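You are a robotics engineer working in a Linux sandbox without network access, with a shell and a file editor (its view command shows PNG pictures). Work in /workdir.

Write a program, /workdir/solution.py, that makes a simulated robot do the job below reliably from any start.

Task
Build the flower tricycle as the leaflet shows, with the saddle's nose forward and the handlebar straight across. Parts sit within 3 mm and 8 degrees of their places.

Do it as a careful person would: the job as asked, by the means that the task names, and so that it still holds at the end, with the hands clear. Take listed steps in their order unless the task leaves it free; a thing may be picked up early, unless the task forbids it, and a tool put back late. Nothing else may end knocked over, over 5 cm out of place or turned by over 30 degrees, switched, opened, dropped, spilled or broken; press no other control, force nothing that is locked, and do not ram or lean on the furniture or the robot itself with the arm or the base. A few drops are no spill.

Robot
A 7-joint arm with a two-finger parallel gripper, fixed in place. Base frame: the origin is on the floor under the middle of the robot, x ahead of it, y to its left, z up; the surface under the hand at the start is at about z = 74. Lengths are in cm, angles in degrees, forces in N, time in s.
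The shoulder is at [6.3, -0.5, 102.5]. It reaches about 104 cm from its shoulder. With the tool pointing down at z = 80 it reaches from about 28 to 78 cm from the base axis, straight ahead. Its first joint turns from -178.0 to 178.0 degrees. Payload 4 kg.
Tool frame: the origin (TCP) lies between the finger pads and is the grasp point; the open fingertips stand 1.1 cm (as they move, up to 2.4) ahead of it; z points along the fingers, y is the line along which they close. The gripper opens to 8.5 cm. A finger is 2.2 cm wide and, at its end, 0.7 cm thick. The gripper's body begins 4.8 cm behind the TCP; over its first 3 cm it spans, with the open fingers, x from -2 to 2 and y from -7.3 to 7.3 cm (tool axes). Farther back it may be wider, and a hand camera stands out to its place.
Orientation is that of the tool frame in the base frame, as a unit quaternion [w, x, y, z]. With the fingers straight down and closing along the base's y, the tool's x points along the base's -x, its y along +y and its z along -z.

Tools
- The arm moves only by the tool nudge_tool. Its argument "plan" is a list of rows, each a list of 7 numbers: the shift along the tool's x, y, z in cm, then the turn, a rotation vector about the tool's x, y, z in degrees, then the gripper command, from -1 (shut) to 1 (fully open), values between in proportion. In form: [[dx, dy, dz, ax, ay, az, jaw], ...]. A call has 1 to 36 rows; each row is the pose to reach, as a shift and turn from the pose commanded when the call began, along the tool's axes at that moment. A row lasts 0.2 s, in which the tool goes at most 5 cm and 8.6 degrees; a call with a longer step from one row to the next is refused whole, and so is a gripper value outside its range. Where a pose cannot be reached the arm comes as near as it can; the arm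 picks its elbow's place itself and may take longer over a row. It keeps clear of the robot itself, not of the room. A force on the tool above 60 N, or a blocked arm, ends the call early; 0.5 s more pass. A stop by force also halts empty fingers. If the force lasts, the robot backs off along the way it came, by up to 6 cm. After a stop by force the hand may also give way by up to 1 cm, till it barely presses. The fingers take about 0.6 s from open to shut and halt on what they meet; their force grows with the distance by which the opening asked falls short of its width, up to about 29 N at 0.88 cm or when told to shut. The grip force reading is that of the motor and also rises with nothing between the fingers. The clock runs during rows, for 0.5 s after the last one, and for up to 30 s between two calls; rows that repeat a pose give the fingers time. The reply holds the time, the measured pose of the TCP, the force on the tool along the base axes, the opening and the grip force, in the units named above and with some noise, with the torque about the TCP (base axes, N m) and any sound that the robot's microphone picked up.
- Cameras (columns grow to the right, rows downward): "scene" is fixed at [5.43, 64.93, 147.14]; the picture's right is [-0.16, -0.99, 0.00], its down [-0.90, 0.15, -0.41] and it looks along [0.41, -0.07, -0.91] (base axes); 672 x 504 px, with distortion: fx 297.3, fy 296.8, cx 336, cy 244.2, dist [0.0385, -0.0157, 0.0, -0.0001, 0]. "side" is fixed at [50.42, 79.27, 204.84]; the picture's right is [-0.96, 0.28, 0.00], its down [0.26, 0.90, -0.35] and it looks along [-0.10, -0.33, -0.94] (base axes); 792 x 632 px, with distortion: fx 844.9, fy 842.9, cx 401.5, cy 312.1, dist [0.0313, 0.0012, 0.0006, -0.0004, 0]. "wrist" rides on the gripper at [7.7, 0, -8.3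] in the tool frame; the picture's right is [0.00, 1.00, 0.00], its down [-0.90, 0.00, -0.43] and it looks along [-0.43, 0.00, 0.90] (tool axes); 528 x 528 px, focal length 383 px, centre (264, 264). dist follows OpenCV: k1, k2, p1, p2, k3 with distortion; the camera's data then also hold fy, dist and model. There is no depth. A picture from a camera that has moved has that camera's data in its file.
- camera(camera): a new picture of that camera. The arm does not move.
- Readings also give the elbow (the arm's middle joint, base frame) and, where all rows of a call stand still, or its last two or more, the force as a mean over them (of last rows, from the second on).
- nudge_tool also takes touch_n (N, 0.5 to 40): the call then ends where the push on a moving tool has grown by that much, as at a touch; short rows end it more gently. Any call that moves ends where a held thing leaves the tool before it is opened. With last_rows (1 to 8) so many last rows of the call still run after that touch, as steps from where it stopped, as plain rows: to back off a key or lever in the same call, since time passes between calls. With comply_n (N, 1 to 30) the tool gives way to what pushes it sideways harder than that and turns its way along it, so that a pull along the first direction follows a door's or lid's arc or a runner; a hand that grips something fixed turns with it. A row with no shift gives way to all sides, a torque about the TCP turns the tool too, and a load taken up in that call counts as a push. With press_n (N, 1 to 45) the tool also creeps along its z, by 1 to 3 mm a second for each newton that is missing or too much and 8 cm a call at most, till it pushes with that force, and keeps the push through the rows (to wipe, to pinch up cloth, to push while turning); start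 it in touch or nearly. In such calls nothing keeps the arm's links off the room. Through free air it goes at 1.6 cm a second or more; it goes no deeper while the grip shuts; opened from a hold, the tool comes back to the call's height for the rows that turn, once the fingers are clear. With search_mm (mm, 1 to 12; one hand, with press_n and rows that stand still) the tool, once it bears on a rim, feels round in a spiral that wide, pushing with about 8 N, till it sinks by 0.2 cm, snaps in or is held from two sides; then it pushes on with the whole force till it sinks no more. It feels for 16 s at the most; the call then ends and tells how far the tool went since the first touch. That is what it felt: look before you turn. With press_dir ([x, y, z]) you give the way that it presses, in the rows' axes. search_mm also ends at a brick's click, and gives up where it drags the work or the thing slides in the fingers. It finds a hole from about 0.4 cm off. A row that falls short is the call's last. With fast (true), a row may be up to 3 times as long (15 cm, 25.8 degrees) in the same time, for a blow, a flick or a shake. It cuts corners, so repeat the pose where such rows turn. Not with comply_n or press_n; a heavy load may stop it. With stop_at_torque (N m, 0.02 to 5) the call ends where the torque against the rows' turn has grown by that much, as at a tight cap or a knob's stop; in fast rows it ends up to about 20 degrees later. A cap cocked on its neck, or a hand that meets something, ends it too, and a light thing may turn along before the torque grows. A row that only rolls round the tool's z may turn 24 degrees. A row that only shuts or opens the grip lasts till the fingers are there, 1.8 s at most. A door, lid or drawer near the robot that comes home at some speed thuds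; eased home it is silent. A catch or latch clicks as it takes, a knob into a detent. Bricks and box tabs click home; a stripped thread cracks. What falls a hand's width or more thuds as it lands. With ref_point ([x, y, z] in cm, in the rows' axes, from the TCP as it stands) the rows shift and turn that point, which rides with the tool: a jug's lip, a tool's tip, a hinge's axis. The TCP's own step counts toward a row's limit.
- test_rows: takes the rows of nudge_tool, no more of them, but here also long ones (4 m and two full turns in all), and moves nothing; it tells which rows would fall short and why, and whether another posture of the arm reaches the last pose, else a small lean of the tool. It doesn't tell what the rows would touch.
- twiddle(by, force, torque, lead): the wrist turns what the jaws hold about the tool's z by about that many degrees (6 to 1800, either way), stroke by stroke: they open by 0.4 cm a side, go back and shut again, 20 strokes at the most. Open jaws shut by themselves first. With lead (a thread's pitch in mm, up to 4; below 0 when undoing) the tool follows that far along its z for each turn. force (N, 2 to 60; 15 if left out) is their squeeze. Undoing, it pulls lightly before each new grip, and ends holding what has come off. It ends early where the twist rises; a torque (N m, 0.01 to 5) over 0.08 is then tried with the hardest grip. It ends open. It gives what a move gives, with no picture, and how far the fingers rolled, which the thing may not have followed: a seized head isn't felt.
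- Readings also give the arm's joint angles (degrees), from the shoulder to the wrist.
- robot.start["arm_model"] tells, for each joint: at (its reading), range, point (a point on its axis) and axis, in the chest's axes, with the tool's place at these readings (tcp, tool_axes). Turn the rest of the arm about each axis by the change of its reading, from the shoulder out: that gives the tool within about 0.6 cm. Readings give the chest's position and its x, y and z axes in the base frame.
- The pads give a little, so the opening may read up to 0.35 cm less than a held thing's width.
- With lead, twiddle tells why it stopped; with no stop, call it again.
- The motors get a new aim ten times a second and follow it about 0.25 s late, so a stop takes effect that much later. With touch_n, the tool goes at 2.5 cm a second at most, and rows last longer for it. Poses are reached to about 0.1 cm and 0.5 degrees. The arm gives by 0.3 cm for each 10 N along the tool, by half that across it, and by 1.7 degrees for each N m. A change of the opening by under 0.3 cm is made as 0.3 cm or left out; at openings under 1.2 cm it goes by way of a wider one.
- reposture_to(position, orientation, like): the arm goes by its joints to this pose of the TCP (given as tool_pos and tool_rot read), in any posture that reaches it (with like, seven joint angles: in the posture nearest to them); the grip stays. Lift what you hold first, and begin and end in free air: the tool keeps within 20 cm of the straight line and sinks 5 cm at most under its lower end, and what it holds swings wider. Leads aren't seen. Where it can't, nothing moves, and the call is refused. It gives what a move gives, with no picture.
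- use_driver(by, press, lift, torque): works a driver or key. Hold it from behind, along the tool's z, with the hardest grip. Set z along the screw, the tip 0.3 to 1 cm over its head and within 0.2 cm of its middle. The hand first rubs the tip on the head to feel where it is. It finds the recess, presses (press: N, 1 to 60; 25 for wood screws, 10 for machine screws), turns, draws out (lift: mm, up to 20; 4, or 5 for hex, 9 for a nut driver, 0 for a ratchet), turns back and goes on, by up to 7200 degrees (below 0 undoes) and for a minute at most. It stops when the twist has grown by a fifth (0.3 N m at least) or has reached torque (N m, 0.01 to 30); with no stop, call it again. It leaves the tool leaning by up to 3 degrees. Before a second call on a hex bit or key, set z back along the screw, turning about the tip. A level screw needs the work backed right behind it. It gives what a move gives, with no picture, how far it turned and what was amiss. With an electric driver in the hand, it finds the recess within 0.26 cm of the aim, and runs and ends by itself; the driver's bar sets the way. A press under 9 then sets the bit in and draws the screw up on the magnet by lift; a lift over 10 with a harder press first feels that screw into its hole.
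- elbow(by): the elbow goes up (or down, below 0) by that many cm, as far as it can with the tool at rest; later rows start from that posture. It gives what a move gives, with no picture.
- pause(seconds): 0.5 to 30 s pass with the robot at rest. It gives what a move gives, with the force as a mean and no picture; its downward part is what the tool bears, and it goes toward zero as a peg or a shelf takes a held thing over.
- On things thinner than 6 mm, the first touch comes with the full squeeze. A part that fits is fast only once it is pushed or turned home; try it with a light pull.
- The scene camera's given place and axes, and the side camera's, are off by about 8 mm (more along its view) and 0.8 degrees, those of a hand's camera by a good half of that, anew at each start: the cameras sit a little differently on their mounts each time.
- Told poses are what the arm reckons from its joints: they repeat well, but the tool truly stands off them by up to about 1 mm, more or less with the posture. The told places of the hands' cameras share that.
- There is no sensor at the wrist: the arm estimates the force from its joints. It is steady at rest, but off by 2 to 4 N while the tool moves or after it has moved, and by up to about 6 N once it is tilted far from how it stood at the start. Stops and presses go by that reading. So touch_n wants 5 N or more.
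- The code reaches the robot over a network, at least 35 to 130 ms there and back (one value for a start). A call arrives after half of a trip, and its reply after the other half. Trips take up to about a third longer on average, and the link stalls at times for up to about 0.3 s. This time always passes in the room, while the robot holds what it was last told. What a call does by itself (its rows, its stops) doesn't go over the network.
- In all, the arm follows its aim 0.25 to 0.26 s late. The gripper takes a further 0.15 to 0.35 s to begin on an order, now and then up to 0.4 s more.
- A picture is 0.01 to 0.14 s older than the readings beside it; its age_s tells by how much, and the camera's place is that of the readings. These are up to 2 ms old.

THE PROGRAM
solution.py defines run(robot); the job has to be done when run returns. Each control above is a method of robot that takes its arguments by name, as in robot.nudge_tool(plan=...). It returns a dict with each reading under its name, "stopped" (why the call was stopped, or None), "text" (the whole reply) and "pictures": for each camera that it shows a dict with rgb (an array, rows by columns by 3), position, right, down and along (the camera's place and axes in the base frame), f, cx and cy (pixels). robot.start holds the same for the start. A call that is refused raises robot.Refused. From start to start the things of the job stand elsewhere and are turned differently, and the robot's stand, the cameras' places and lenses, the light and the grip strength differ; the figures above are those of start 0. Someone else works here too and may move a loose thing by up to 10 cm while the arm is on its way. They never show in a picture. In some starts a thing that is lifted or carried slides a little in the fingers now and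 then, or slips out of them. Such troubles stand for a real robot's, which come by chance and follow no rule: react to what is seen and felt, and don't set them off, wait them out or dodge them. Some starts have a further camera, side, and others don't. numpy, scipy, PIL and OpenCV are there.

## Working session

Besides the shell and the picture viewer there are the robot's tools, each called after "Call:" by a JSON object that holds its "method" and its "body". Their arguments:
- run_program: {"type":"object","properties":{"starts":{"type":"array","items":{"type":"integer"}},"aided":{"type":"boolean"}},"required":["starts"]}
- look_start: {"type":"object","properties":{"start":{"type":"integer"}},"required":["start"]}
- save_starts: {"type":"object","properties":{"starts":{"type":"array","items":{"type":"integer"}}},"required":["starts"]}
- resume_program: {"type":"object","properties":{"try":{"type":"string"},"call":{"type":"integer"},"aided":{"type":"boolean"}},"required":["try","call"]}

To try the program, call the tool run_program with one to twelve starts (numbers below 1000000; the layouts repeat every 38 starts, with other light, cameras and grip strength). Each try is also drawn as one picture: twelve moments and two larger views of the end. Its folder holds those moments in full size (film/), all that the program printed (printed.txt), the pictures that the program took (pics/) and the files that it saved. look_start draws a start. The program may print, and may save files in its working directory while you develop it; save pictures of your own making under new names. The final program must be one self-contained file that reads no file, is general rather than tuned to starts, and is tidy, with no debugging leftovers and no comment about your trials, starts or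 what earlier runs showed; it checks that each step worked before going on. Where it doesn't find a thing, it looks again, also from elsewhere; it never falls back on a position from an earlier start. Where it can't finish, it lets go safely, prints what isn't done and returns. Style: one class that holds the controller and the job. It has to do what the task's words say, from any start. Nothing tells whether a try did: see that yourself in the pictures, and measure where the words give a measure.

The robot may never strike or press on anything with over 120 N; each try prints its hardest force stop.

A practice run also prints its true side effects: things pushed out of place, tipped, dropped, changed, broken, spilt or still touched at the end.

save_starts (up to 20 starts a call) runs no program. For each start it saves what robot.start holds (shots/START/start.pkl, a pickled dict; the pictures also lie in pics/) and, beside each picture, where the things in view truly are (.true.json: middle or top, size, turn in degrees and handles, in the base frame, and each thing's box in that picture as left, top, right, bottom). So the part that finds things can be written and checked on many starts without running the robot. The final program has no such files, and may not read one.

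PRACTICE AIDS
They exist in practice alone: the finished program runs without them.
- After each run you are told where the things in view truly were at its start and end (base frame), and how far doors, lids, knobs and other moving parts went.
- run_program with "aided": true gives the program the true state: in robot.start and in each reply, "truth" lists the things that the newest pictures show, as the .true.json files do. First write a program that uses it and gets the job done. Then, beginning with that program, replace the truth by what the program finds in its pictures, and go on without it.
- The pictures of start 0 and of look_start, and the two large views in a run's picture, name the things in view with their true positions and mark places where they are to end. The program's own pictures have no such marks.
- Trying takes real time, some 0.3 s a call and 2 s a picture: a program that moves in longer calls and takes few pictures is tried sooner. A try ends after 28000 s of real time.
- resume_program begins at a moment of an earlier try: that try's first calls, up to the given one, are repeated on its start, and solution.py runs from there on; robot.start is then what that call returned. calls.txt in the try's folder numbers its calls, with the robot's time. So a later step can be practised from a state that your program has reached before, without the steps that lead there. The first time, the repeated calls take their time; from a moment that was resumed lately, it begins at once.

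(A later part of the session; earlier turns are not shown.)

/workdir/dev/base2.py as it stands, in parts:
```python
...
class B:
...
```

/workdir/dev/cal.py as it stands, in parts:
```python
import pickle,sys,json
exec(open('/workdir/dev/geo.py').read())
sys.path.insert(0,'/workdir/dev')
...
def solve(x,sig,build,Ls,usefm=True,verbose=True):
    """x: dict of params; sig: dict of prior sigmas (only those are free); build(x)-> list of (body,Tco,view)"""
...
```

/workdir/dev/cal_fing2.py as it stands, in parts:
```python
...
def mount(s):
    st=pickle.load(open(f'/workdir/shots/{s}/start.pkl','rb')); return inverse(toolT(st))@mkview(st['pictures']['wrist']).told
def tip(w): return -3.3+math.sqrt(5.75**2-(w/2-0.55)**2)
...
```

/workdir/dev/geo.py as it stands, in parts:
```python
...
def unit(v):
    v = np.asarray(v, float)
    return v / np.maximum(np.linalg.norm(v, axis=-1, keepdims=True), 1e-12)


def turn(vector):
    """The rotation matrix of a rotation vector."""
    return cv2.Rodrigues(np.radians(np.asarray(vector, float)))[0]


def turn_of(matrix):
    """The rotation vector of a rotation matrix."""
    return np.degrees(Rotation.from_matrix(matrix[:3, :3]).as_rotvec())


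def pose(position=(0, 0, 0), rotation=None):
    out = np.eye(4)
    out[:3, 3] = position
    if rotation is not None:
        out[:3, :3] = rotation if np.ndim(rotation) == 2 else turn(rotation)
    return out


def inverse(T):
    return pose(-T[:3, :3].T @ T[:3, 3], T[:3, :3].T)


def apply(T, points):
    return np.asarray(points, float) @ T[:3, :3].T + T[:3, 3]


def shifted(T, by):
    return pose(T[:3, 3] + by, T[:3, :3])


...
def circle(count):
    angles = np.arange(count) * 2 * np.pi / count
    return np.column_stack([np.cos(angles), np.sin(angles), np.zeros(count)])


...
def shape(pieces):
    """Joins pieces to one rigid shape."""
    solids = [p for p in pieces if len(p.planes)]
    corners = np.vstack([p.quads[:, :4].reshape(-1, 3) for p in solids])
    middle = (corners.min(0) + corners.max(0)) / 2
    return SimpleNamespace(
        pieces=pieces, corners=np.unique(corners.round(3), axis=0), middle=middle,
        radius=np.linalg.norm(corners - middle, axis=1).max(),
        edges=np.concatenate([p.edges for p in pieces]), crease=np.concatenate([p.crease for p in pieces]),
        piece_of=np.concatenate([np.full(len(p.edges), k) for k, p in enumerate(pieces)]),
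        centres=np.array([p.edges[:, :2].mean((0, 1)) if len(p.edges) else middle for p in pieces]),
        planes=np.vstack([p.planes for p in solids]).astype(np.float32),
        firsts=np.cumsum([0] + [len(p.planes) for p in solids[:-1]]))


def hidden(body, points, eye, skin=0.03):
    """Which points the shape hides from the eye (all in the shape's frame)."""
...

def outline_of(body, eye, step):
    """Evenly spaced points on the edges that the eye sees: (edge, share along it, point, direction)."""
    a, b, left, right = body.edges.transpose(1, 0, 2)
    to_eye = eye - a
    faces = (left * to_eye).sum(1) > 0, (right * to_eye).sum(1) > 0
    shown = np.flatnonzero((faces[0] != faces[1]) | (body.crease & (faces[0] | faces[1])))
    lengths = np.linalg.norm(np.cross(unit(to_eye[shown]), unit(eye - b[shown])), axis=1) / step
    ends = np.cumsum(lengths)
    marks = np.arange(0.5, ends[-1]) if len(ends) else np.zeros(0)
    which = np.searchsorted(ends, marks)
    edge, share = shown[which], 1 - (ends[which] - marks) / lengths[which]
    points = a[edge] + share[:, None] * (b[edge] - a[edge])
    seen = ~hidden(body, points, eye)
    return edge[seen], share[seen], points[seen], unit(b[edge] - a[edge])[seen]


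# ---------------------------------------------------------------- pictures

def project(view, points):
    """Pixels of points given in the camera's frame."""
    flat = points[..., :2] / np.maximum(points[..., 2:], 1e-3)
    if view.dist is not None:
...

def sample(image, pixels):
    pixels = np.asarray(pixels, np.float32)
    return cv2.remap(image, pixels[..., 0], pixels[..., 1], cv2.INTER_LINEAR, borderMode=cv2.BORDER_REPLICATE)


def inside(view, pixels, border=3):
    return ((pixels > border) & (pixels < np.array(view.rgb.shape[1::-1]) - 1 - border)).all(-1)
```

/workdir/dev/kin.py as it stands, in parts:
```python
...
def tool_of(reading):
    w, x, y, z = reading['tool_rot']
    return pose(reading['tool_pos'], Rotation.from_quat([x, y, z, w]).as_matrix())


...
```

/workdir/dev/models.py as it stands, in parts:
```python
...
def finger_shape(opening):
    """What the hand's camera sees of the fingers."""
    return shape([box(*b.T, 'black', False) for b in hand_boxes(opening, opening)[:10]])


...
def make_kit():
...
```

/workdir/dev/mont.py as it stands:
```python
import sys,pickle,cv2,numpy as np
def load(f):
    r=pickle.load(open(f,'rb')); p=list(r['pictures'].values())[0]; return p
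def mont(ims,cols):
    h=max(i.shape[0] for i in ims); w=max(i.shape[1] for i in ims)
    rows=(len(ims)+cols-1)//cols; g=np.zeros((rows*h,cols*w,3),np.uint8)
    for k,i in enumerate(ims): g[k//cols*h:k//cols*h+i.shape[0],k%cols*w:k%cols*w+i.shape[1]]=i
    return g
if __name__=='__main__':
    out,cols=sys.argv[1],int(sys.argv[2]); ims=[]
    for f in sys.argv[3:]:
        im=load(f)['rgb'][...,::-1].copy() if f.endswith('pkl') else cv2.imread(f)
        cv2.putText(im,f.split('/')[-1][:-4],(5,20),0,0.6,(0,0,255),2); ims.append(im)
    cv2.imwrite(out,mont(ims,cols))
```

```bash
cd /workdir && for s in 0 1 10 12 13 14 16 18 19 25 28; do mkdir -p data/v$s; cp runs/009_start$s/*.pkl data/v$s/; done; ls data/v0; python3 dev/mont.py pics/a.png 3 data/v0/s*.pkl data/v0/c*.pkl; python3 - <<'E'
import pickle
for s in [0,1,10,12,13,14,16,18,19,25,28,33]:
    st=pickle.load(open(f'shots/{s}/start.pkl','rb')); print(s,st['tool_pos'],st['joint angles'])
E
cat runs/009_start0/calls.txt | cut -c1-250 | head -30
```

```text
c0.pkl
c1.pkl
c2.pkl
s055.pkl
s082.pkl
s109.pkl
s136.pkl
s163.pkl
s185.pkl
0 [45.4, 29.82, 102.65] [32.7, 26.7, -6.9, 75.5, 3.2, 78.0, 140.5]
1 [48.54, 8.65, 103.56] [-28.1, 31.0, -64.7, 85.3, 28.1, 81.5, 142.6]
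10 [45.85, 3.4, 106.98] [-43.9, 41.0, -93.7, 86.3, 41.1, 95.2, 133.5]
12 [43.03, 16.17, 105.31] [-2.3, 16.6, -34.3, 88.8, 9.4, 77.6, 147.0]
13 [45.52, -6.62, 109.39] [8.7, 12.2, 23.5, 84.6, -4.9, 84.2, -165.1]
14 [18.38, 42.13, 101.01] [73.5, 19.7, 0.2, 89.1, -0.1, 71.2, 106.7]
16 [20.47, 41.17, 102.71] [69.0, 18.7, -1.9, 87.4, 0.6, 73.9, 109.0]
18 [38.96, 17.34, 100.65] [-1.1, 14.5, -35.9, 100.5, 9.1, 68.0, 142.6]
19 [32.43, 42.16, 100.1] [60.4, 27.6, 4.2, 78.5, -2.0, 74.0, 124.0]
25 [20.13, 41.34, 98.76] [70.3, 20.5, -1.0, 92.3, 0.4, 67.2, 108.7]
28 [10.11, 43.04, 99.22] [84.6, 19.6, 0.4, 92.7, -0.1, 67.7, 95.7]
33 [45.15, 30.24, 104.78] [32.0, 26.3, -9.1, 72.3, 4.0, 81.6, 139.3]
1 8.5 s reposture_to
2 8.6 s camera
3 10.0 s reposture_to
4 10.1 s camera
5 12.1 s reposture_to
6 12.2 s camera
7 14.3 s reposture_to
8 14.3 s camera
9 16.5 s reposture_to
10 16.6 s camera
11 18.8 s reposture_to
12 18.9 s camera
13 24.6 s reposture_to
14 26.4 s nudge_tool
15 26.4 s camera
16 31.2 s reposture_to
17 33.0 s nudge_tool
18 33.0 s camera
19 38.0 s reposture_to
20 39.8 s nudge_tool
21 39.9 s camera
```

View /workdir/pics/a.png

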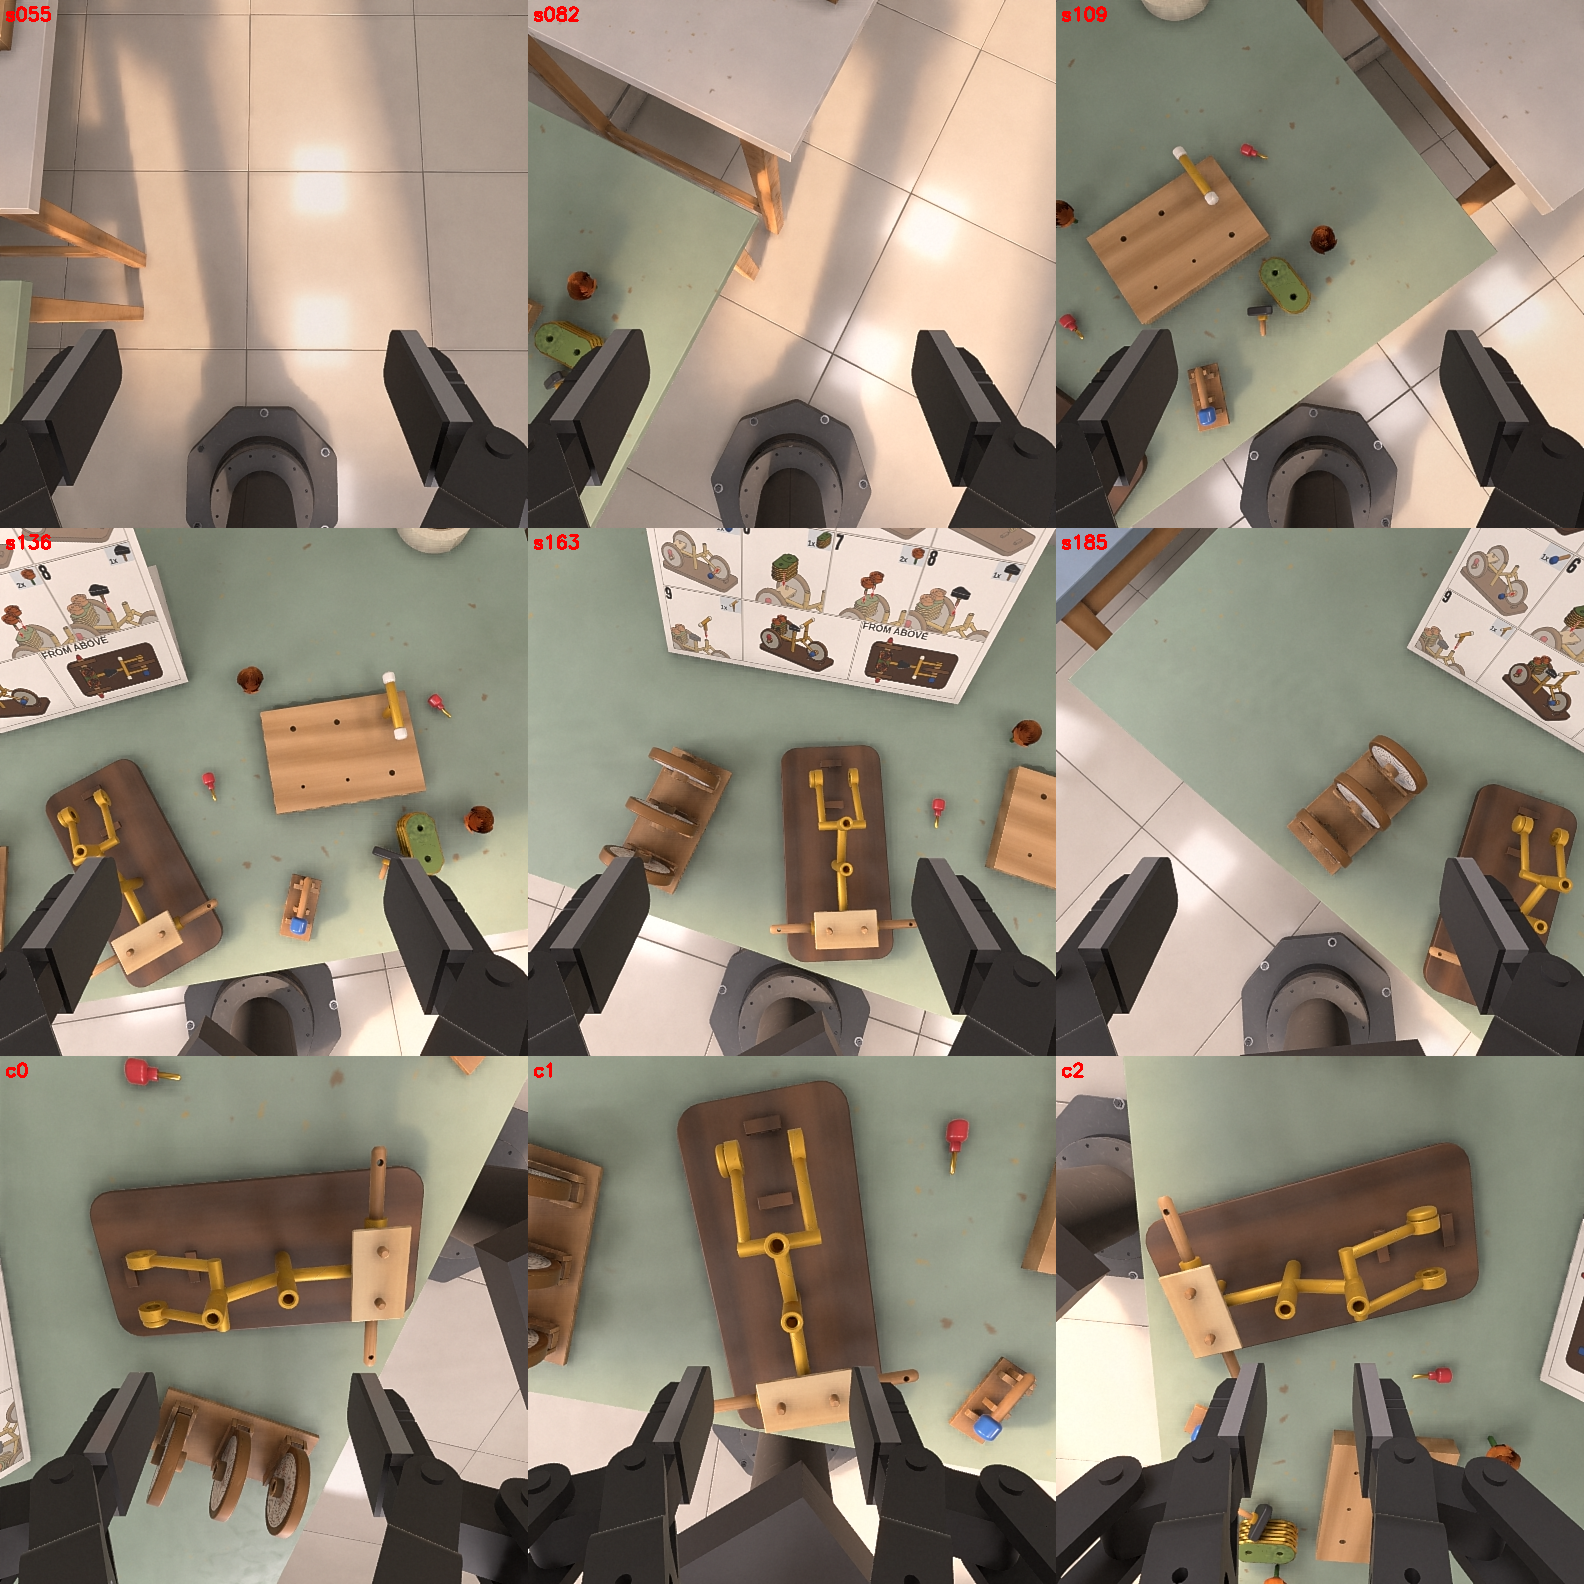

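```bash
cd /workdir && python3 - <<'E'
import pickle,glob,numpy as np,cv2
for s in [0,19,14,13]:
    seen={}
    for f in sorted(glob.glob(f'data/v{s}/*.pkl')):
        r=pickle.load(open(f,'rb'))
        for t in r['truth']:
            if any(k in t['name'] for k in(['saddle','rose'] if s else [''])): seen[(t['name'],tuple(t['centre']))]={k:v for k,v in t.items() if k!='box'}
    for t in seen.values(): print(s,t)
for s in [0,1,10,12,13,14,16,18,19,25,28]:
    o=[]
    for f in sorted(glob.glob(f'data/v{s}/*.pkl')):
        im=pickle.load(open(f,'rb'))['pictures']['wrist']['rgb'].astype(float)+1
        g=(im[...,1]>im[...,0]*1.0)&(im[...,1]>im[...,2]*1.0)&(im[...,1]>60)
        if g.mean()>0.1: o.append(np.median(im[g],0).astype(int).tolist())
    print(s,o)
E
python3 dev/mont.py pics/a.png 4 data/v{1,10,12,13,14,16,18,19,25,28}/s109.pkl data/v{12,13}/s055.pkl; python3 -c "
import cv2;i=cv2.imread('/workdir/pics/a.png');cv2.imwrite('/workdir/pics/a.png',cv2.resize(i,None,fx=.85,fy=.85,interpolation=cv2.INTER_AREA))"
```

```text
0 {'name': 'tricycle frame', 'centre': [27.9, 41.2, 80.5], 'size': [28.0, 17.2, 13.0], 'yaw': 65.0, 'tilt': 0, 'foot_top_z': [74.0, 87.0]}
0 {'name': 'coiled paper wheel', 'centre': [5.3, 50.6, 79.1], 'size': [9.0, 9.0, 3.2], 'yaw': -52.0, 'tilt': 90, 'foot_top_z': [74.4, 83.8]}
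0 {'name': 'coiled paper wheel', 'centre': [10.4, 54.6, 79.1], 'size': [9.0, 9.0, 3.2], 'yaw': -52.0, 'tilt': 90, 'foot_top_z': [74.4, 83.8]}
0 {'name': 'coiled paper wheel', 'centre': [15.3, 58.9, 79.1], 'size': [9.0, 9.0, 3.2], 'yaw': -52.0, 'tilt': 90, 'foot_top_z': [74.4, 83.8]}
0 {'name': 'red linchpin', 'centre': [43.9, 41.2, 74.8], 'size': [1.6, 1.6, 4.0], 'yaw': -36.0, 'tilt': 90, 'foot_top_z': [73.7, 75.9]}
0 {'name': 'orange paper rose', 'centre': [57.2, 43.4, 76.2], 'size': [3.6, 3.6, 4.4], 'yaw': 45.0, 'tilt': 0, 'foot_top_z': [74.0, 78.4]}
0 {'name': 'red linchpin', 'centre': [70.8, 20.3, 74.8], 'size': [1.6, 1.6, 4.0], 'yaw': 166.0, 'tilt': 90, 'foot_top_z': [74.0, 75.6]}
0 {'name': 'orange paper rose', 'centre': [59.4, 8.6, 76.2], 'size': [3.6, 3.6, 4.4], 'yaw': -167.0, 'tilt': 0, 'foot_top_z': [74.0, 78.4]}
0 {'name': 'black saddle', 'centre': [47.8, 14.7, 76.3], 'size': [4.2, 3.1, 3.8], 'yaw': -77.0, 'tilt': 90, 'foot_top_z': [73.6, 78.9]}
0 {'name': 'gold handlebar', 'centre': [64.6, 26.0, 77.5], 'size': [1.4, 8.8, 6.1], 'yaw': -45.0, 'tilt': 0, 'foot_top_z': [74.4, 80.5]}
0 {'name': 'blue-headed axle', 'centre': [37.4, 20.5, 76.1], 'size': [2.0, 2.0, 7.1], 'yaw': -67.0, 'tilt': 90, 'foot_top_z': [75.1, 77.1]}
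0 {'name': 'woven flower holder', 'centre': [52.8, 12.7, 75.7], 'size': [4.1, 7.6, 3.4], 'yaw': 137.0, 'tilt': 0, 'foot_top_z': [74.0, 77.4]}
0 {'name': 'axle rest', 'centre': [36.9, 20.3, 75.1], 'size': [4.0, 8.0, 2.2], 'yaw': -67.0, 'tilt': 0, 'foot_top_z': [74.0, 76.2]}
0 {'name': 'wheel stand', 'centre': [10.3, 54.8, 75.0], 'size': [9.0, 18.0, 2.0], 'yaw': -52.0, 'tilt': 0, 'foot_top_z': [74.0, 76.0]}
0 {'name': 'leaflet', 'centre': [42.1, 71.8, 87.3], 'size': [42.0, 19.3, 26.5], 'yaw': -38.0, 'tilt': 0, 'foot_top_z': [74.0, 100.5]}
0 {'name': 'pin block', 'centre': [56.9, 27.9, 75.2], 'size': [20.0, 14.0, 2.4], 'yaw': -45.0, 'tilt': 0, 'foot_top_z': [74.0, 76.4]}
0 {'name': 'red linchpin', 'centre': [44.5, 41.9, 74.8], 'size': [1.6, 1.6, 4.0], 'yaw': -36.0, 'tilt': 90, 'foot_top_z': [73.7, 75.9]}
0 {'name': 'red linchpin', 'centre': [45.1, 42.8, 74.8], 'size': [1.6, 1.6, 4.0], 'yaw': -36.0, 'tilt': 90, 'foot_top_z': [73.7, 75.9]}
0 {'name': 'red linchpin', 'centre': [43.3, 40.2, 74.8], 'size': [1.6, 1.6, 4.0], 'yaw': -36.0, 'tilt': 90, 'foot_top_z': [73.7, 75.9]}
0 {'name': 'red linchpin', 'centre': [43.1, 40.0, 74.8], 'size': [1.6, 1.6, 4.0], 'yaw': -36.0, 'tilt': 90, 'foot_top_z': [73.7, 75.9]}
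0 {'name': 'red linchpin', 'centre': [42.9, 39.7, 74.8], 'size': [1.6, 1.6, 4.0], 'yaw': -36.0, 'tilt': 90, 'foot_top_z': [73.7, 75.9]}
0 {'name': 'red linchpin', 'centre': [42.7, 39.4, 74.8], 'size': [1.6, 1.6, 4.0], 'yaw': -36.0, 'tilt': 90, 'foot_top_z': [73.7, 75.9]}
0 {'name': 'red linchpin', 'centre': [42.5, 39.2, 74.8], 'size': [1.6, 1.6, 4.0], 'yaw': -36.0, 'tilt': 90, 'foot_top_z': [73.7, 75.9]}
0 {'name': 'red linchpin', 'centre': [42.4, 39.0, 74.8], 'size': [1.6, 1.6, 4.0], 'yaw': -36.0, 'tilt': 90, 'foot_top_z': [73.7, 75.9]}
19 {'name': 'orange paper rose', 'centre': [30.5, 26.2, 76.2], 'size': [3.6, 3.6, 4.4], 'yaw': 153.0, 'tilt': 0, 'foot_top_z': [74.0, 78.4]}
19 {'name': 'orange paper rose', 'centre': [70.6, 42.9, 76.2], 'size': [3.6, 3.6, 4.4], 'yaw': 135.0, 'tilt': 0, 'foot_top_z': [74.0, 78.4]}
19 {'name': 'black saddle', 'centre': [54.6, 53.4, 74.9], 'size': [4.2, 3.1, 3.8], 'yaw': 43.0, 'tilt': 72, 'foot_top_z': [72.3, 77.5]}
14 {'name': 'orange paper rose', 'centre': [58.5, 5.8, 75.2], 'size': [3.6, 3.6, 4.4], 'yaw': -37.0, 'tilt': 63, 'foot_top_z': [72.6, 77.9]}
14 {'name': 'orange paper rose', 'centre': [52.0, -6.6, 76.2], 'size': [3.6, 3.6, 4.4], 'yaw': -21.0, 'tilt': 0, 'foot_top_z': [74.0, 78.4]}
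14 {'name': 'black saddle', 'centre': [72.4, -1.4, 75.2], 'size': [4.2, 3.1, 3.8], 'yaw': -70.0, 'tilt': 90, 'foot_top_z': [73.0, 77.3]}
13 {'name': 'orange paper rose', 'centre': [66.2, -40.0, 76.2], 'size': [3.6, 3.6, 4.4], 'yaw': 137.0, 'tilt': 180, 'foot_top_z': [74.0, 78.5]}
13 {'name': 'orange paper rose', 'centre': [31.7, -47.8, 76.2], 'size': [3.6, 3.6, 4.4], 'yaw': -58.0, 'tilt': 0, 'foot_top_z': [74.0, 78.4]}
13 {'name': 'black saddle', 'centre': [28.1, -23.9, 76.1], 'size': [4.2, 3.1, 3.8], 'yaw': 37.0, 'tilt': 90, 'foot_top_z': [74.0, 78.2]}
0 [[145, 150, 133], [145, 150, 132], [137, 142, 125], [119, 124, 108], [142, 147, 129], [149, 155, 137], [142, 149, 132]]
1 [[162, 180, 170], [161, 180, 173], [155, 174, 166], [147, 169, 165], [146, 166, 161], [145, 164, 158], [149, 165, 158], [214, 227, 204]]
10 [[164, 173, 159], [171, 179, 164], [160, 169, 154], [142, 151, 137], [141, 149, 135], [137, 145, 131], [152, 161, 147], [163, 174, 159]]
12 [[147, 161, 154], [138, 151, 143], [149, 163, 154], [119, 130, 122], [134, 148, 140], [138, 151, 144], [137, 151, 143], [139, 154, 146]]
13 [[207, 220, 191], [203, 215, 185], [208, 220, 191], [189, 203, 180], [208, 220, 192], [151, 164, 148], [150, 166, 151], [200, 212, 182]]
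14 [[198, 213, 191], [196, 211, 190], [165, 178, 159], [136, 146, 130], [152, 163, 146], [151, 162, 145], [156, 168, 151], [176, 190, 171]]
16 [[134, 142, 126], [152, 161, 143], [136, 145, 127], [116, 123, 108], [125, 133, 117], [148, 158, 139], [131, 140, 124], [112, 120, 105]]
18 [[208, 216, 193], [192, 206, 187], [220, 232, 208], [167, 182, 171], [176, 191, 179], [157, 165, 147], [214, 221, 193], [191, 197, 173], [161, 169, 152]]
19 [[179, 195, 171], [177, 192, 169], [179, 195, 172], [148, 161, 140], [148, 161, 140], [177, 193, 168], [142, 155, 136], [180, 197, 173]]
25 [[143, 158, 145], [143, 158, 145], [146, 162, 148], [118, 131, 118], [110, 123, 111], [114, 127, 115], [108, 120, 110], [127, 142, 130]]
28 [[175, 197, 190], [168, 190, 182], [175, 197, 189], [132, 150, 143], [153, 173, 165], [147, 167, 160], [138, 157, 151], [157, 178, 171]]
```

View /workdir/pics/a.png

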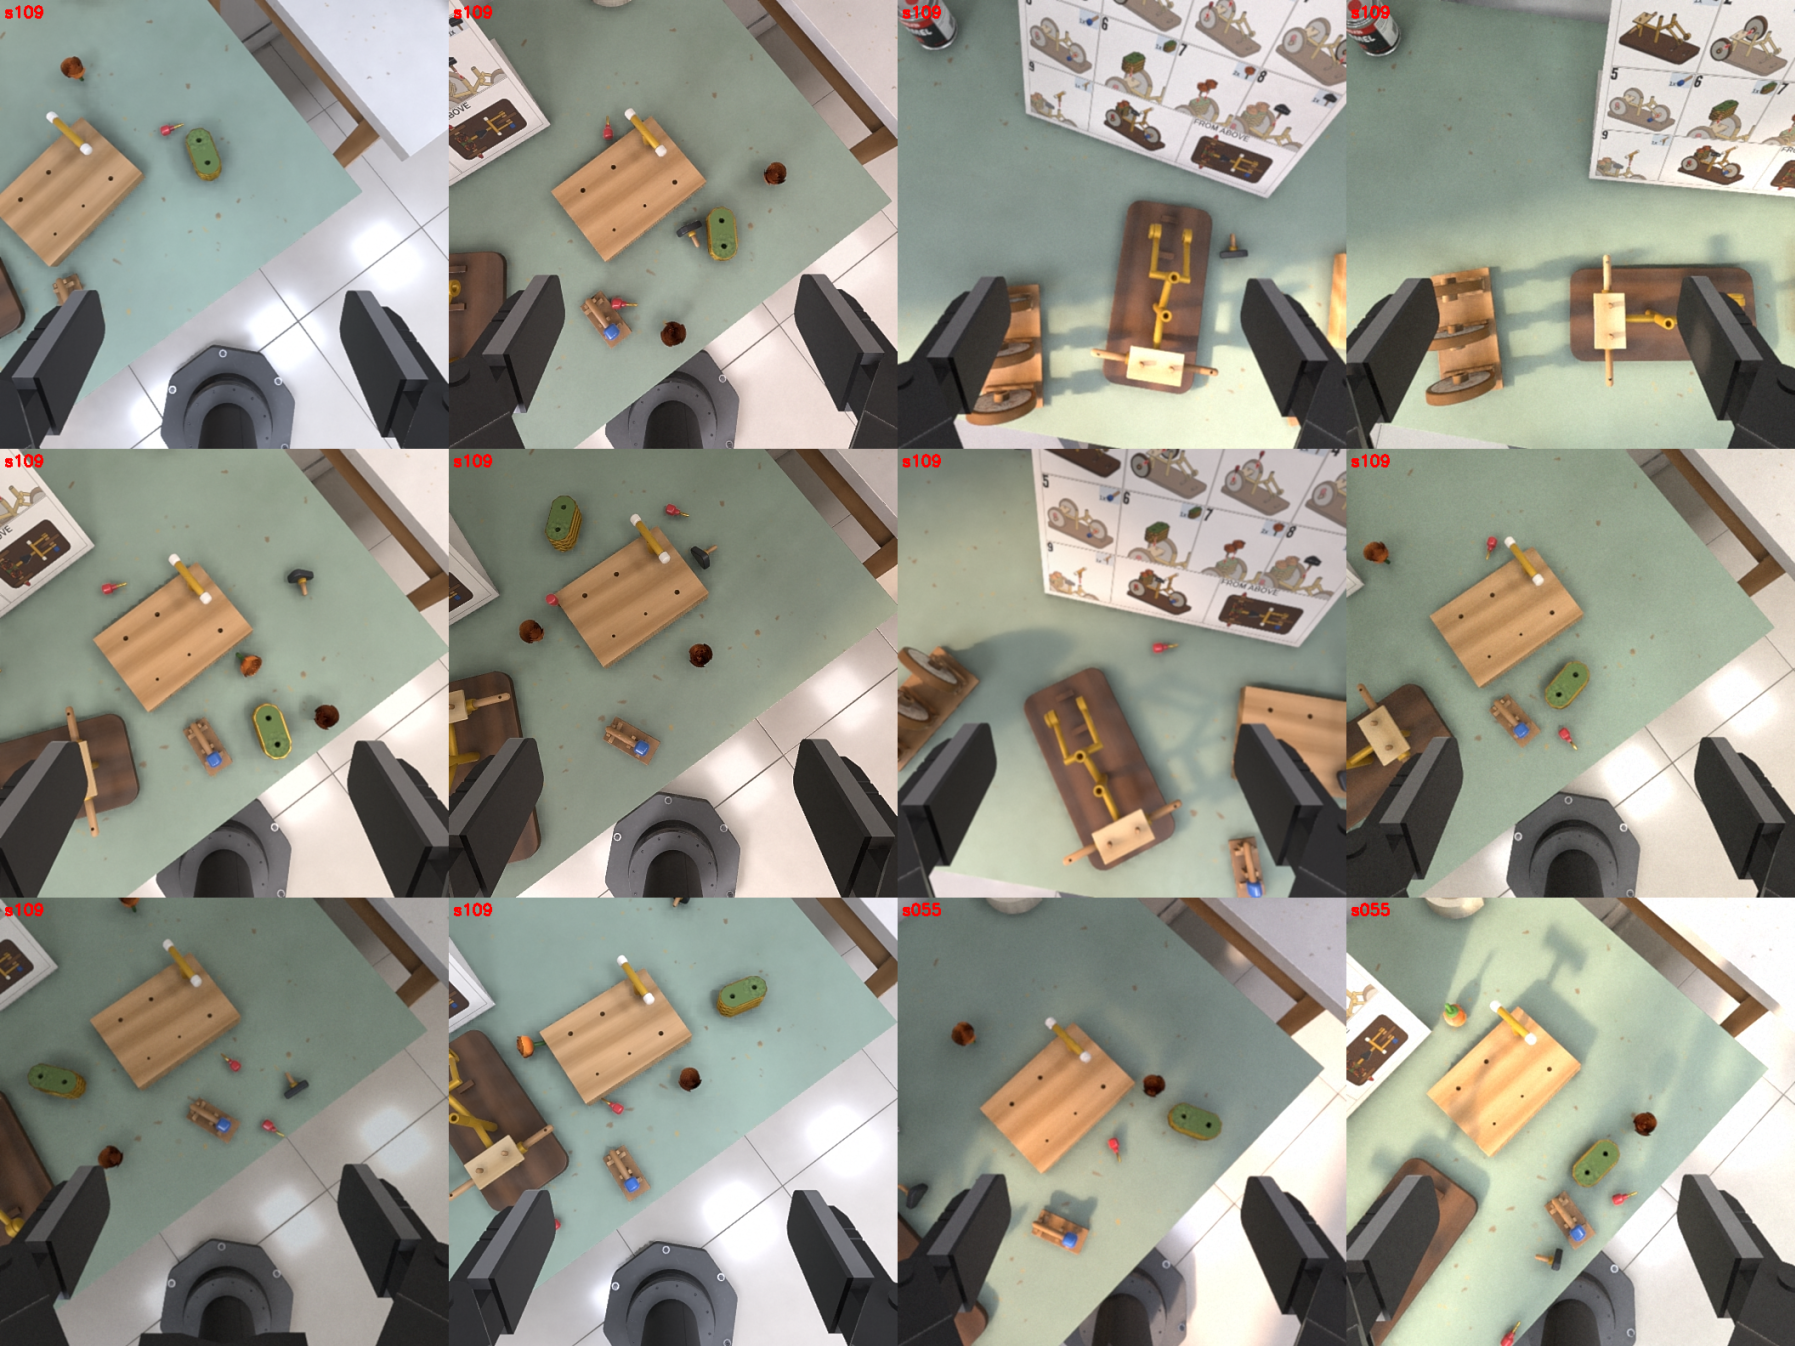

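```bash
cd /workdir && cat > dev/vision.py <<'E'


# ---------------------------------------------------------------- what the pictures show

def tones_of(rgb):
    """Each pixel as the logarithms of red over green, blue over green, and green."""
    red, green, blue = np.log(cv2.GaussianBlur(rgb.astype(np.float32), (0, 0), 0.6) + 10).transpose(2, 0, 1)
    return np.dstack([red - green, blue - green, green])


def table_tones(rgb):
    """The tones of the pixels that have the table's pale green."""
    tones = tones_of(rgb)[::4, ::4].reshape(-1, 3)
    greenness = -(tones[:, 0] + tones[:, 1]) / 2
    return tones[(greenness > 0.04) & (greenness < 0.13) & (np.abs(tones[:, 0] - tones[:, 1]) < 0.17) & (tones[:, 2] > 4.4)]


def colour_maps(rgb, table_tone):
    """For each colour, how well each pixel fits it, from 0 to 255 (no other colour fits better)."""
    tones = tones_of(rgb) - np.float32(table_tone)
    misfit = {}
    for name, mean, (a, b, c, d, e, f) in PALETTE:
        whitened = cv2.transform(tones - np.float32(mean), np.float32([[a, b, c], [0, d, e], [0, 0, f]]))
        value = cv2.transform(whitened * whitened, np.full((1, 3), 0.5)) - math.log(a * d * f)
        misfit[name] = np.minimum(misfit.get(name, value), value)
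    least = np.minimum.reduce([*misfit.values(), np.full(rgb.shape[:2], ODD_COLOUR, np.float32)])
    maps = {name: (255 * np.exp((least - value) / 2.5)).astype(np.uint8) for name, value in misfit.items()}
    grey = cv2.GaussianBlur(tones[..., 2], (0, 0), 1.0)
    busy = cv2.blur((grey < cv2.dilate(grey, np.ones((5, 5))) - 0.12).astype(np.float32), (41, 41))
    light = cv2.blur(np.float32(maps['white'] > 100), (41, 41))
    maps['print'] = np.uint8((busy > 0.12) & (light > 0.3) & (cv2.blur(maps['table'], (5, 5)) < 200)) * 255
    return maps


def camera_pose(picture):
    left, _, right = np.linalg.svd(np.column_stack([picture['right'], picture['down'], picture['along']]))
    return pose(picture['position'], left @ right)


def view_of(picture, table_tone):
    """A picture of the hand's camera, made ready for measuring."""
    rgb = picture['rgb']
    return SimpleNamespace(rgb=rgb, soft=cv2.GaussianBlur(rgb.astype(np.float32), (0, 0), 0.7), focal=picture['f'],
                           centre=np.array([picture['cx'], picture['cy']]) - 0.5, colours=colour_maps(rgb, table_tone),
                           camera=camera_pose(picture), blockers=[], free=np.ones(rgb.shape[:2], np.uint8))


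def pixels_of(view, points):
    seen = apply(inverse(view.camera), points)
    return seen[..., :2] / np.maximum(seen[..., 2:], 1e-3) * view.focal + view.centre


def ray_of(view, pixel):
    return view.camera[:3, :3] @ unit([*((pixel - view.centre) / view.focal), 1])


def cover(view, things):
    """Where the view is free of these (shape, pose) pairs."""
    free = np.ones(view.rgb.shape[:2], np.uint8)
    for body, T in things:
        for piece in body.pieces:
            points = apply(T, piece.quads[:, :4].reshape(-1, 3))
            points = points[(points - view.camera[:3, 3]) @ view.camera[:3, 2] > 1.5]
            if len(points):
                cv2.fillConvexPoly(free, cv2.convexHull(pixels_of(view, points).round().astype(np.int32)), 0)
    return free


def unblocked(view, points, others, margin):
    clear = np.ones(len(points), bool)
    for body, T in [*view.blockers, *others]:
        back = inverse(T)
        clear[clear] = ~hidden(body, apply(back, points[clear]), apply(back, view.camera[:3, 3]), -margin)
    return clear


def skin_seen(body, T, view):
    """The points of the skin that face the camera unhidden, the area in pixels that each covers, and its colour."""
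    skin, eye = body.skin, apply(inverse(T), view.camera[:3, 3])
    to_eye = eye - skin.points
    far = np.linalg.norm(to_eye, axis=1)
    areas = (to_eye * skin.normals).sum(1) / far ** 3 * skin.area * view.focal ** 2
    shown = areas > 0
    shown[shown] = ~hidden(body, skin.points[shown], eye)
    return apply(T, skin.points[shown]), areas[shown], skin.colours[shown]


def colour_fits(view, points, colours):
    """How well the picture has these colours at the points [..., point, 3], and which of them are in view."""
    pixels = pixels_of(view, points)
    shown = inside(view, pixels, 0)
    columns, rows = np.moveaxis(np.where(shown[..., None], pixels + 0.5, 0).astype(int), -1, 0)
    fits = np.zeros(shown.shape)
    for colour in set(colours):
        own = colours == colour
        fits[..., own] = view.colours[colour][rows[..., own], columns[..., own]] / 255
    return fits, shown & (view.free[rows, columns] > 0)


def likeness(body, T, view, others=()):
    """The share of the shape that the view shows, and the share of that which has the right colours."""
    points, areas, colours = skin_seen(body, T, view)
    fits, shown = colour_fits(view, points, colours)
    shown[shown] = unblocked(view, points[shown], others, -0.05)
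    return (areas @ shown) / max(areas.sum(), 1e-6), (areas @ (shown * fits)) / max(areas @ shown, 1e-6)


def evidence(body, T, views, shifts):
    """For each shift of the pose, the pixels that speak for the shape less those that speak against it."""
    total = np.zeros(len(shifts))
    for view in views:
        points, areas, colours = skin_seen(body, T, view)
        fits, shown = colour_fits(view, points + shifts[:, None], colours)
        total += (shown * (fits - 0.4)) @ areas
    return total


def turned(body, T, vector):
    """The pose turned about the shape's middle."""
    middle = apply(T, body.middle)
    return pose(middle, vector) @ shifted(T, -middle)


def climb(body, T, views, step, swing, rounds=3):
    """Slides and turns a pose on the table to where the colours fit best: (evidence, pose)."""
    grid = np.array([(x, y, 0) for x in range(-2, 3) for y in range(-2, 3)], float)
    for _ in range(rounds):
        turns = [turned(body, T, Z * by) for by in (0, -swing, swing)]
        scores = np.array([evidence(body, A, views, grid * step) for A in turns])
        k, shift = np.unravel_index(scores.argmax(), scores.shape)
        T, step, swing = shifted(turns[k], grid[shift] * step), step / 2, swing / 2
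    return scores.max(), T


def blobs_of(view, colour, least):
    """The middles and areas of the patches of a colour, largest first."""
    mask = cv2.morphologyEx(np.uint8(view.colours[colour] > 200) * view.free, cv2.MORPH_OPEN, np.ones((2, 2)))
    size = int(math.sqrt(least) / 3) * 2 + 3
    _, _, stats, middles = cv2.connectedComponentsWithStats(cv2.morphologyEx(mask, cv2.MORPH_CLOSE, np.ones((size, size))))
    return [(middles[k], stats[k, 4]) for k in np.argsort(-stats[:, 4]) if k and stats[k, 4] >= least]


def match(body, rests, view, pixel, views, keep=3):
    """The best poses of a shape whose key colour shows at this pixel: [(evidence, pose, its rest)]."""
    ray, eye = ray_of(view, pixel), view.camera[:3, 3]
    step = body.radius / 9
    grid = np.array([(x, y, 0) for x in range(-2, 3) for y in range(-2, 3)]) * step
    found = []
    for rest in rests:
        best = []
        for yaw in rest.yaws:
            T = pose(rotation=Z * yaw) @ rest.pose
            key = apply(T, body.key_middle)
            T = shifted(T, eye + ray * (key[2] - eye[2]) / min(ray[2], -0.1) - key)
            scores = evidence(body, T, views, grid)
            best.append((scores.max(), shifted(T, grid[scores.argmax()]), rest))
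        found += sorted(best, key=lambda f: -f[0])[:2]
    found = sorted(found, key=lambda f: -f[0])[:keep + len(rests)]
    return sorted([(*climb(body, T, views, step / 2, 8), rest) for _, T, rest in found], key=lambda f: -f[0])[:keep]


def edge_offsets(view, pixels, normals, colours, outer, reach):
    """How far along each normal the picture has the edge, and how clear it is there.

    The normals point away from the shape; at its outline (outer) the shape's colour has to end at the edge."""
    steps = np.arange(-reach - 2.5, reach + 2.51, 0.5)
    lines = pixels[:, None] + steps[:, None] * normals[:, None]
    along = normals[:, None, ::-1] * [1, -1]
    profile = sum(sample(view.soft, lines + k * along) for k in (-1, 0, 1)) / 3
    slope = np.linalg.norm(profile[:, 6:-4] - profile[:, 4:-6], axis=2)
    own = np.ones(lines.shape[:2])
    for colour in set(colours) & set(view.colours):
        own[colours == colour] = sample(view.colours[colour], lines[colours == colour]) / 255
    within, without = (own[:, :-10] + own[:, 2:-8]) / 2, (own[:, 10:] + own[:, 8:-2]) / 2
    plausible = np.where(outer[:, None], (0.15 + within) * (1.3 - without), 0.6 * (0.15 + np.maximum(within, without)))
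    steps = steps[5:-5]
    merit = np.sqrt(slope) * plausible * np.exp(-0.5 * (steps / (0.8 * reach)) ** 2)
    merit = np.where((slope[:, 1:-1] >= slope[:, 2:]) & (slope[:, 1:-1] > slope[:, :-2]), merit[:, 1:-1], 0)
    k, line = merit.argmax(1) + 1, np.arange(len(merit))
    before, peak, after = slope[line, k - 1], slope[line, k], slope[line, k + 1]
    offsets = steps[k] + 0.25 * np.clip((before - after) / np.minimum(before - 2 * peak + after, -1e-6), -2, 2)
    return offsets, np.clip((peak - 3) / 9, 0, 1) * np.clip(2 * plausible[line, k], 0, 1) * (merit.max(1) > 0)


def edge_rows(body, T, view, reach, others):
    """For points on the shape's edges: their places, how a small move shifts them, their offsets and weights."""
    eye = view.camera[:3, 3]
    size = body.radius * view.focal / np.linalg.norm(apply(T, body.middle) - eye)
    edge, outer, points, outward = outline_of(body, apply(inverse(T), eye), np.clip(size / 25, 1.5, 4) / view.focal)
    points, outward = apply(T, points), outward @ T[:3, :3].T
    pixels, depths = pixels_of(view, points), (points - eye) @ view.camera[:3, 2]
    shown = inside(view, pixels, reach + 3) & (depths > 3)
    shown[shown] = unblocked(view, points[shown], others, 0.06)
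    if not shown.any():
        return np.zeros((0, 3)), np.zeros((0, 6)), np.zeros(0), np.zeros(0)
    edge, outer, points, outward, pixels, depths = (a[shown] for a in (edge, outer, points, outward, pixels, depths))
    across = outward @ view.camera[:3, :2]
    offsets, weights = edge_offsets(view, pixels, unit(across), body.edge_colours[edge], outer, reach)
    pull = outward * (view.focal / depths / np.linalg.norm(across, axis=1))[:, None]
    return points, np.hstack([pull, np.radians(np.cross(points - apply(T, body.middle), pull))]), offsets, weights


def difference(body, A, B):
    """The shift of the shape's middle and the turn that lead from pose B to pose A."""
    return np.concatenate([apply(A, body.middle) - apply(B, body.middle), turn_of(A[:3, :3] @ B[:3, :3].T)])


def fit(body, guess, views, spread, reaches, others=(), focus=None, expected=None):
    """Moves a pose till the shape's edges lie on those of the views.

    spread tells how far the pose may be from the expected one (three shifts, three turns, or their covariance).
    Edges near the point focus count most. Gives the pose, its covariance, and how many edge points were found
    (support) as a share of those in view (agreement)."""
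    prior = np.linalg.inv(np.diag(np.square(spread)) if np.ndim(spread) == 1 else spread)
    expected, T = guess if expected is None else expected, guess
    for reach in reaches:
        points, rows, offsets, clear = map(np.concatenate, zip(*[edge_rows(body, T, v, reach, others) for v in views]))
        base = clear / 4 if focus is None else clear / 4 / (1 + (np.linalg.norm(points - focus, axis=1) / 5) ** 2)
        stray, move = difference(body, T, expected), np.zeros(6)
        for width in (1, 0.5, 0.3, 0.2, 0.2):
            weights = base / (1 + ((offsets - rows @ move) / max(0.6, reach * width)) ** 2) ** 2
            information = rows.T @ (rows * weights[:, None]) + prior
            move = np.linalg.solve(information, rows.T @ (weights * offsets) - prior @ stray)
        T = shifted(turned(body, T, move[3:]), move[:3])
    support = clear @ np.exp(-0.5 * (offsets - rows @ move) ** 2)
    return SimpleNamespace(pose=T, covariance=np.linalg.inv(information), support=support,
                           agreement=support / max(len(clear), 1))
E
python3 - <<'E'
import re
s=open('/workdir/dev/geo.py').read()
a=s.index('def outline_of'); b=s.index('def sample')
s=s[:a]+'''def outline_of(body, eye, step):
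    """Evenly spaced points on the edges that the eye sees.

    Gives for each its edge, whether it lies on a piece's outline, its place, and the way across the edge."""
    a, b, left, right = body.edges.transpose(1, 0, 2)
    faces = (left * (eye - a)).sum(1) > 0, (right * (eye - a)).sum(1) > 0
    outer = faces[0] != faces[1]
    shown = np.flatnonzero(outer | (body.crease & faces[0]))
    lengths = np.linalg.norm(np.cross(unit(eye - a[shown]), unit(eye - b[shown])), axis=1) / step
    ends = np.cumsum(lengths)
    marks = np.arange(0.5, lengths.sum())
    which = np.minimum(np.searchsorted(ends, marks), len(ends) - 1)
    edge = shown[which]
    points = b[edge] + ((ends[which] - marks) / lengths[which])[:, None] * (a[edge] - b[edge])
    across = unit(np.cross(b[edge] - a[edge], points - eye))
    across *= np.where((across * (points - body.centres[edge])).sum(1, keepdims=True) < 0, -1, 1)
    seen = ~hidden(body, points, eye)
    return edge[seen], outer[edge][seen], points[seen], across[seen]


'''+s[b:]
s=s.replace('''        piece_of=np.concatenate([np.full(len(p.edges), k) for k, p in enumerate(pieces)]),
        centres=np.array([p.edges[:, :2].mean((0, 1)) if len(p.edges) else middle for p in pieces]),
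''','''        edge_colours=np.array([p.colour for p in pieces for _ in p.edges]),
        centres=np.vstack([np.tile(p.edges[:, :2].sum((0, 1)) / max(2 * len(p.edges), 1), (len(p.edges), 1)) for p in pieces]),
''')
open('/workdir/dev/geo_old.py','w').write(open('/workdir/dev/geo.py').read())
open('/workdir/dev/geo.py','w').write(s)
E
sed -i 's#dev/geo.py#dev/geo_old.py#' dev/cal.py
cat > dev/lab.py <<'E'
import pickle,sys,glob,os,time
for _f in ['geo','kin','models','palette','vision']:
    if os.path.exists(f'/workdir/dev/{_f}.py'): exec(compile(open(f'/workdir/dev/{_f}.py').read(),_f+'.py','exec'))
sys.path.insert(0,'/workdir/dev')
from mont import mont
from scipy.optimize import least_squares
np.set_printoptions(precision=3,suppress=True,linewidth=160)
KIT=make_kit()
SETS=[0,1,10,12,13,14,16,18,19,25,28]
NAMES={'tricycle frame':'frame','coiled paper wheel':'wheel','red linchpin':'pin','orange paper rose':'rose','black saddle':'saddle','gold handlebar':'handlebar','blue-headed axle':'axle','woven flower holder':'holder','axle rest':'rest','wheel stand':'rack','leaflet':'leaflet','pin block':'block'}
def true_pose(t):
    k=NAMES[t['name']]; c=np.array(t['centre']); y=t['yaw']; b=KIT[k]
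    if k in('frame','rack','block','holder','leaflet'): return k,pose([c[0],c[1],74],Z*y)
    if k=='rest': return k,pose([c[0],c[1],74],Z*(y-90))
    R=turn(Z*y)@turn(X*t['tilt'])
    if k=='saddle' and t['tilt']: return k,None
    if k=='rose' and t['tilt'] not in (0,180): return k,None
    return k,pose(c-R@b.middle,R)
def start_of(s): return pickle.load(open(f'/workdir/shots/{s}/start.pkl','rb'))
def told_mount(s):
    st=start_of(s); return inverse(tool_of(st))@camera_pose(st['pictures']['wrist'])
def load(f): return pickle.load(open(f,'rb'))
def draw(v,items,scale=2,crop=None,step=2.5,name=None,others=()):
    im=v.rgb[...,::-1]; x0=y0=0
    if crop is not None:
        c=pixels_of(v,apply(items[0][1],items[0][0].middle)); x0,y0=[int(np.clip(k-crop/2,0,528-crop)) for k in c]; im=im[y0:y0+crop,x0:x0+crop]
    im=cv2.resize(np.ascontiguousarray(im),None,fx=scale,fy=scale,interpolation=cv2.INTER_CUBIC)
    for body,T in items:
        e,o,P,_=outline_of(body,apply(inverse(T),v.camera[:3,3]),step/v.focal); P=apply(T,P)
        P=P[(P-v.camera[:3,3])@v.camera[:3,2]>1]
        if len(P): P=P[unblocked(v,P,others,0.06)]
        for u in (pixels_of(v,P)-[x0,y0]+0.5)*scale-0.5:
            if abs(u).max()<4000: cv2.circle(im,(int(u[0]*16),int(u[1]*16)),10,(255,0,255),-1,cv2.LINE_AA,4)
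    if name: cv2.putText(im,name,(5,20),0,0.6,(0,0,255),2)
    return im
def load_set(s,D=np.eye(4),pat='*'):
    fs=sorted(glob.glob(f'/workdir/data/v{s}/{pat}.pkl')); rs=[load(f) for f in fs]
    al=[load(f) for f in sorted(glob.glob(f'/workdir/data/v{s}/s*.pkl'))]
    tone=np.median(np.concatenate([table_tones(r['pictures']['wrist']['rgb']) for r in al]),0); M=told_mount(s); out=[]
    for f,r in zip(fs,rs):
        v=view_of(r['pictures']['wrist'],tone); v.told=v.camera; v.tool=v.told@inverse(M); v.camera=v.told@D; v.opening=r['last']['width']
        v.blockers=[(finger_shape(v.opening),v.tool)]; v.free=cover(v,v.blockers); v.name=f'{s}:'+f.split('/')[-1][:-4]; v.truth=[true_pose(t) for t in r['truth']]; v.raw=r['truth']; v.tone=tone; out.append(v)
    return out
E
cat > dev/boot.py <<'E'
exec(open('/workdir/dev/lab.py').read())
colour_maps=lambda rgb,t:{}
DD={}
for s in SETS:
    V=load_set(s,pat='c*'); F=[T for k,T in V[0].truth if k=='frame'][0]; b=KIT['frame']; Ms=[]
    for v in V:
        best=max([fit(b,shifted(F,np.array([dx,dy,0])),[v],[1,1,1,1,1,1],[8,6,4,3,2,2]) for dx,dy in[(0,0),(.5,0),(-.5,0),(0,.5),(0,-.5)]],key=lambda f:f.agreement); Ms.append(best)
    def res(x):
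        D=pose(x[:3],x[3:6]); G=shifted(turned(b,F,Z*x[9]),x[6:9]); o=[x[:6]/0.5,x[6:]/[0.04,0.04,0.02,0.5]]
        for v,m in zip(V,Ms): o.append(np.linalg.solve(np.linalg.cholesky(m.covariance+np.diag([.02,.02,.02,.02,.02,.02])**2),difference(b,v.told@inverse(v.told@D)@G,m.pose)))
        return np.concatenate(o)
    r=least_squares(res,np.zeros(10)); DD[s]=pose(r.x[:3],r.x[3:6]); print(s,[round(m.agreement,2) for m in Ms],r.x,round(r.cost,1))
pickle.dump(DD,open('/workdir/data/DV.pkl','wb'))
E
time python3 dev/boot.py
```

```text
0 [np.float64(0.64), np.float64(0.63), np.float64(0.66)] [ 0.442  0.036 -0.422 -0.247 -0.183  0.205 -0.12   0.132 -0.     0.076] 14.5
1 [np.float64(0.64), np.float64(0.65), np.float64(0.64)] [ 0.22  -0.108  0.217  0.147 -0.582  0.013 -0.165 -0.027 -0.003  0.213] 13.0
10 [np.float64(0.67), np.float64(0.65), np.float64(0.68)] [-0.275  0.369 -0.006  0.093  0.166  0.003 -0.028  0.22   0.002  0.4  ] 22.7
12 [np.float64(0.62), np.float64(0.6), np.float64(0.59)] [-0.126  0.15   0.03  -0.547 -0.118 -0.462 -0.037 -0.07  -0.004 -0.405] 6.1
13 [np.float64(0.64), np.float64(0.39), np.float64(0.65)] [ 0.358  0.201  0.347 -0.054  0.469 -0.058  0.089  0.076 -0.004  0.28 ] 24.2
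14 [np.float64(0.67), np.float64(0.66), np.float64(0.66)] [ 0.202 -0.046  1.386 -0.402  0.168  0.046 -0.208 -0.013  0.002 -0.33 ] 21.6
16 [np.float64(0.67), np.float64(0.67), np.float64(0.65)] [ 0.187  0.026  0.948  0.052 -0.043 -0.113  0.012  0.157  0.002 -0.089] 11.7
18 [np.float64(0.65), np.float64(0.63), np.float64(0.6)] [ 0.249  0.448  0.309  0.318  0.123  0.036 -0.182  0.016 -0.001 -0.353] 16.3
19 [np.float64(0.64), np.float64(0.64), np.float64(0.61)] [-0.216 -0.153  0.051 -0.112 -0.192  0.229 -0.145 -0.043 -0.001  0.236] 9.6
25 [np.float64(0.64), np.float64(0.64), np.float64(0.63)] [ 0.074  0.539 -0.156 -0.293 -0.083  0.415 -0.163  0.035 -0.002  0.385] 12.3
28 [np.float64(0.66), np.float64(0.65), np.float64(0.67)] [ 0.001 -0.263  0.109 -0.085  0.279  0.062  0.101  0.037  0.004  0.025] 7.0
real	0m5.029s
user	0m9.529s
sys	0m0.140s
```

```bash
cd /workdir && cat > dev/t1.py <<'E'
exec(open('/workdir/dev/lab.py').read())
colour_maps=lambda rgb,t:{}
DD=load('/workdir/data/DV.pkl'); ims=[]
for s,n in[(0,'s136'),(0,'s163'),(12,'s109'),(16,'s109')]:
    v=load_set(s,DD[s],n)[0]
    ims.append(draw(v,[(KIT[k],T) for k,T in v.truth if T is not None],1.8,step=4,name=v.name))
cv2.imwrite('/workdir/pics/a.png',mont(ims,2))
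E
python3 dev/t1.py
```

```text
(no output)
```

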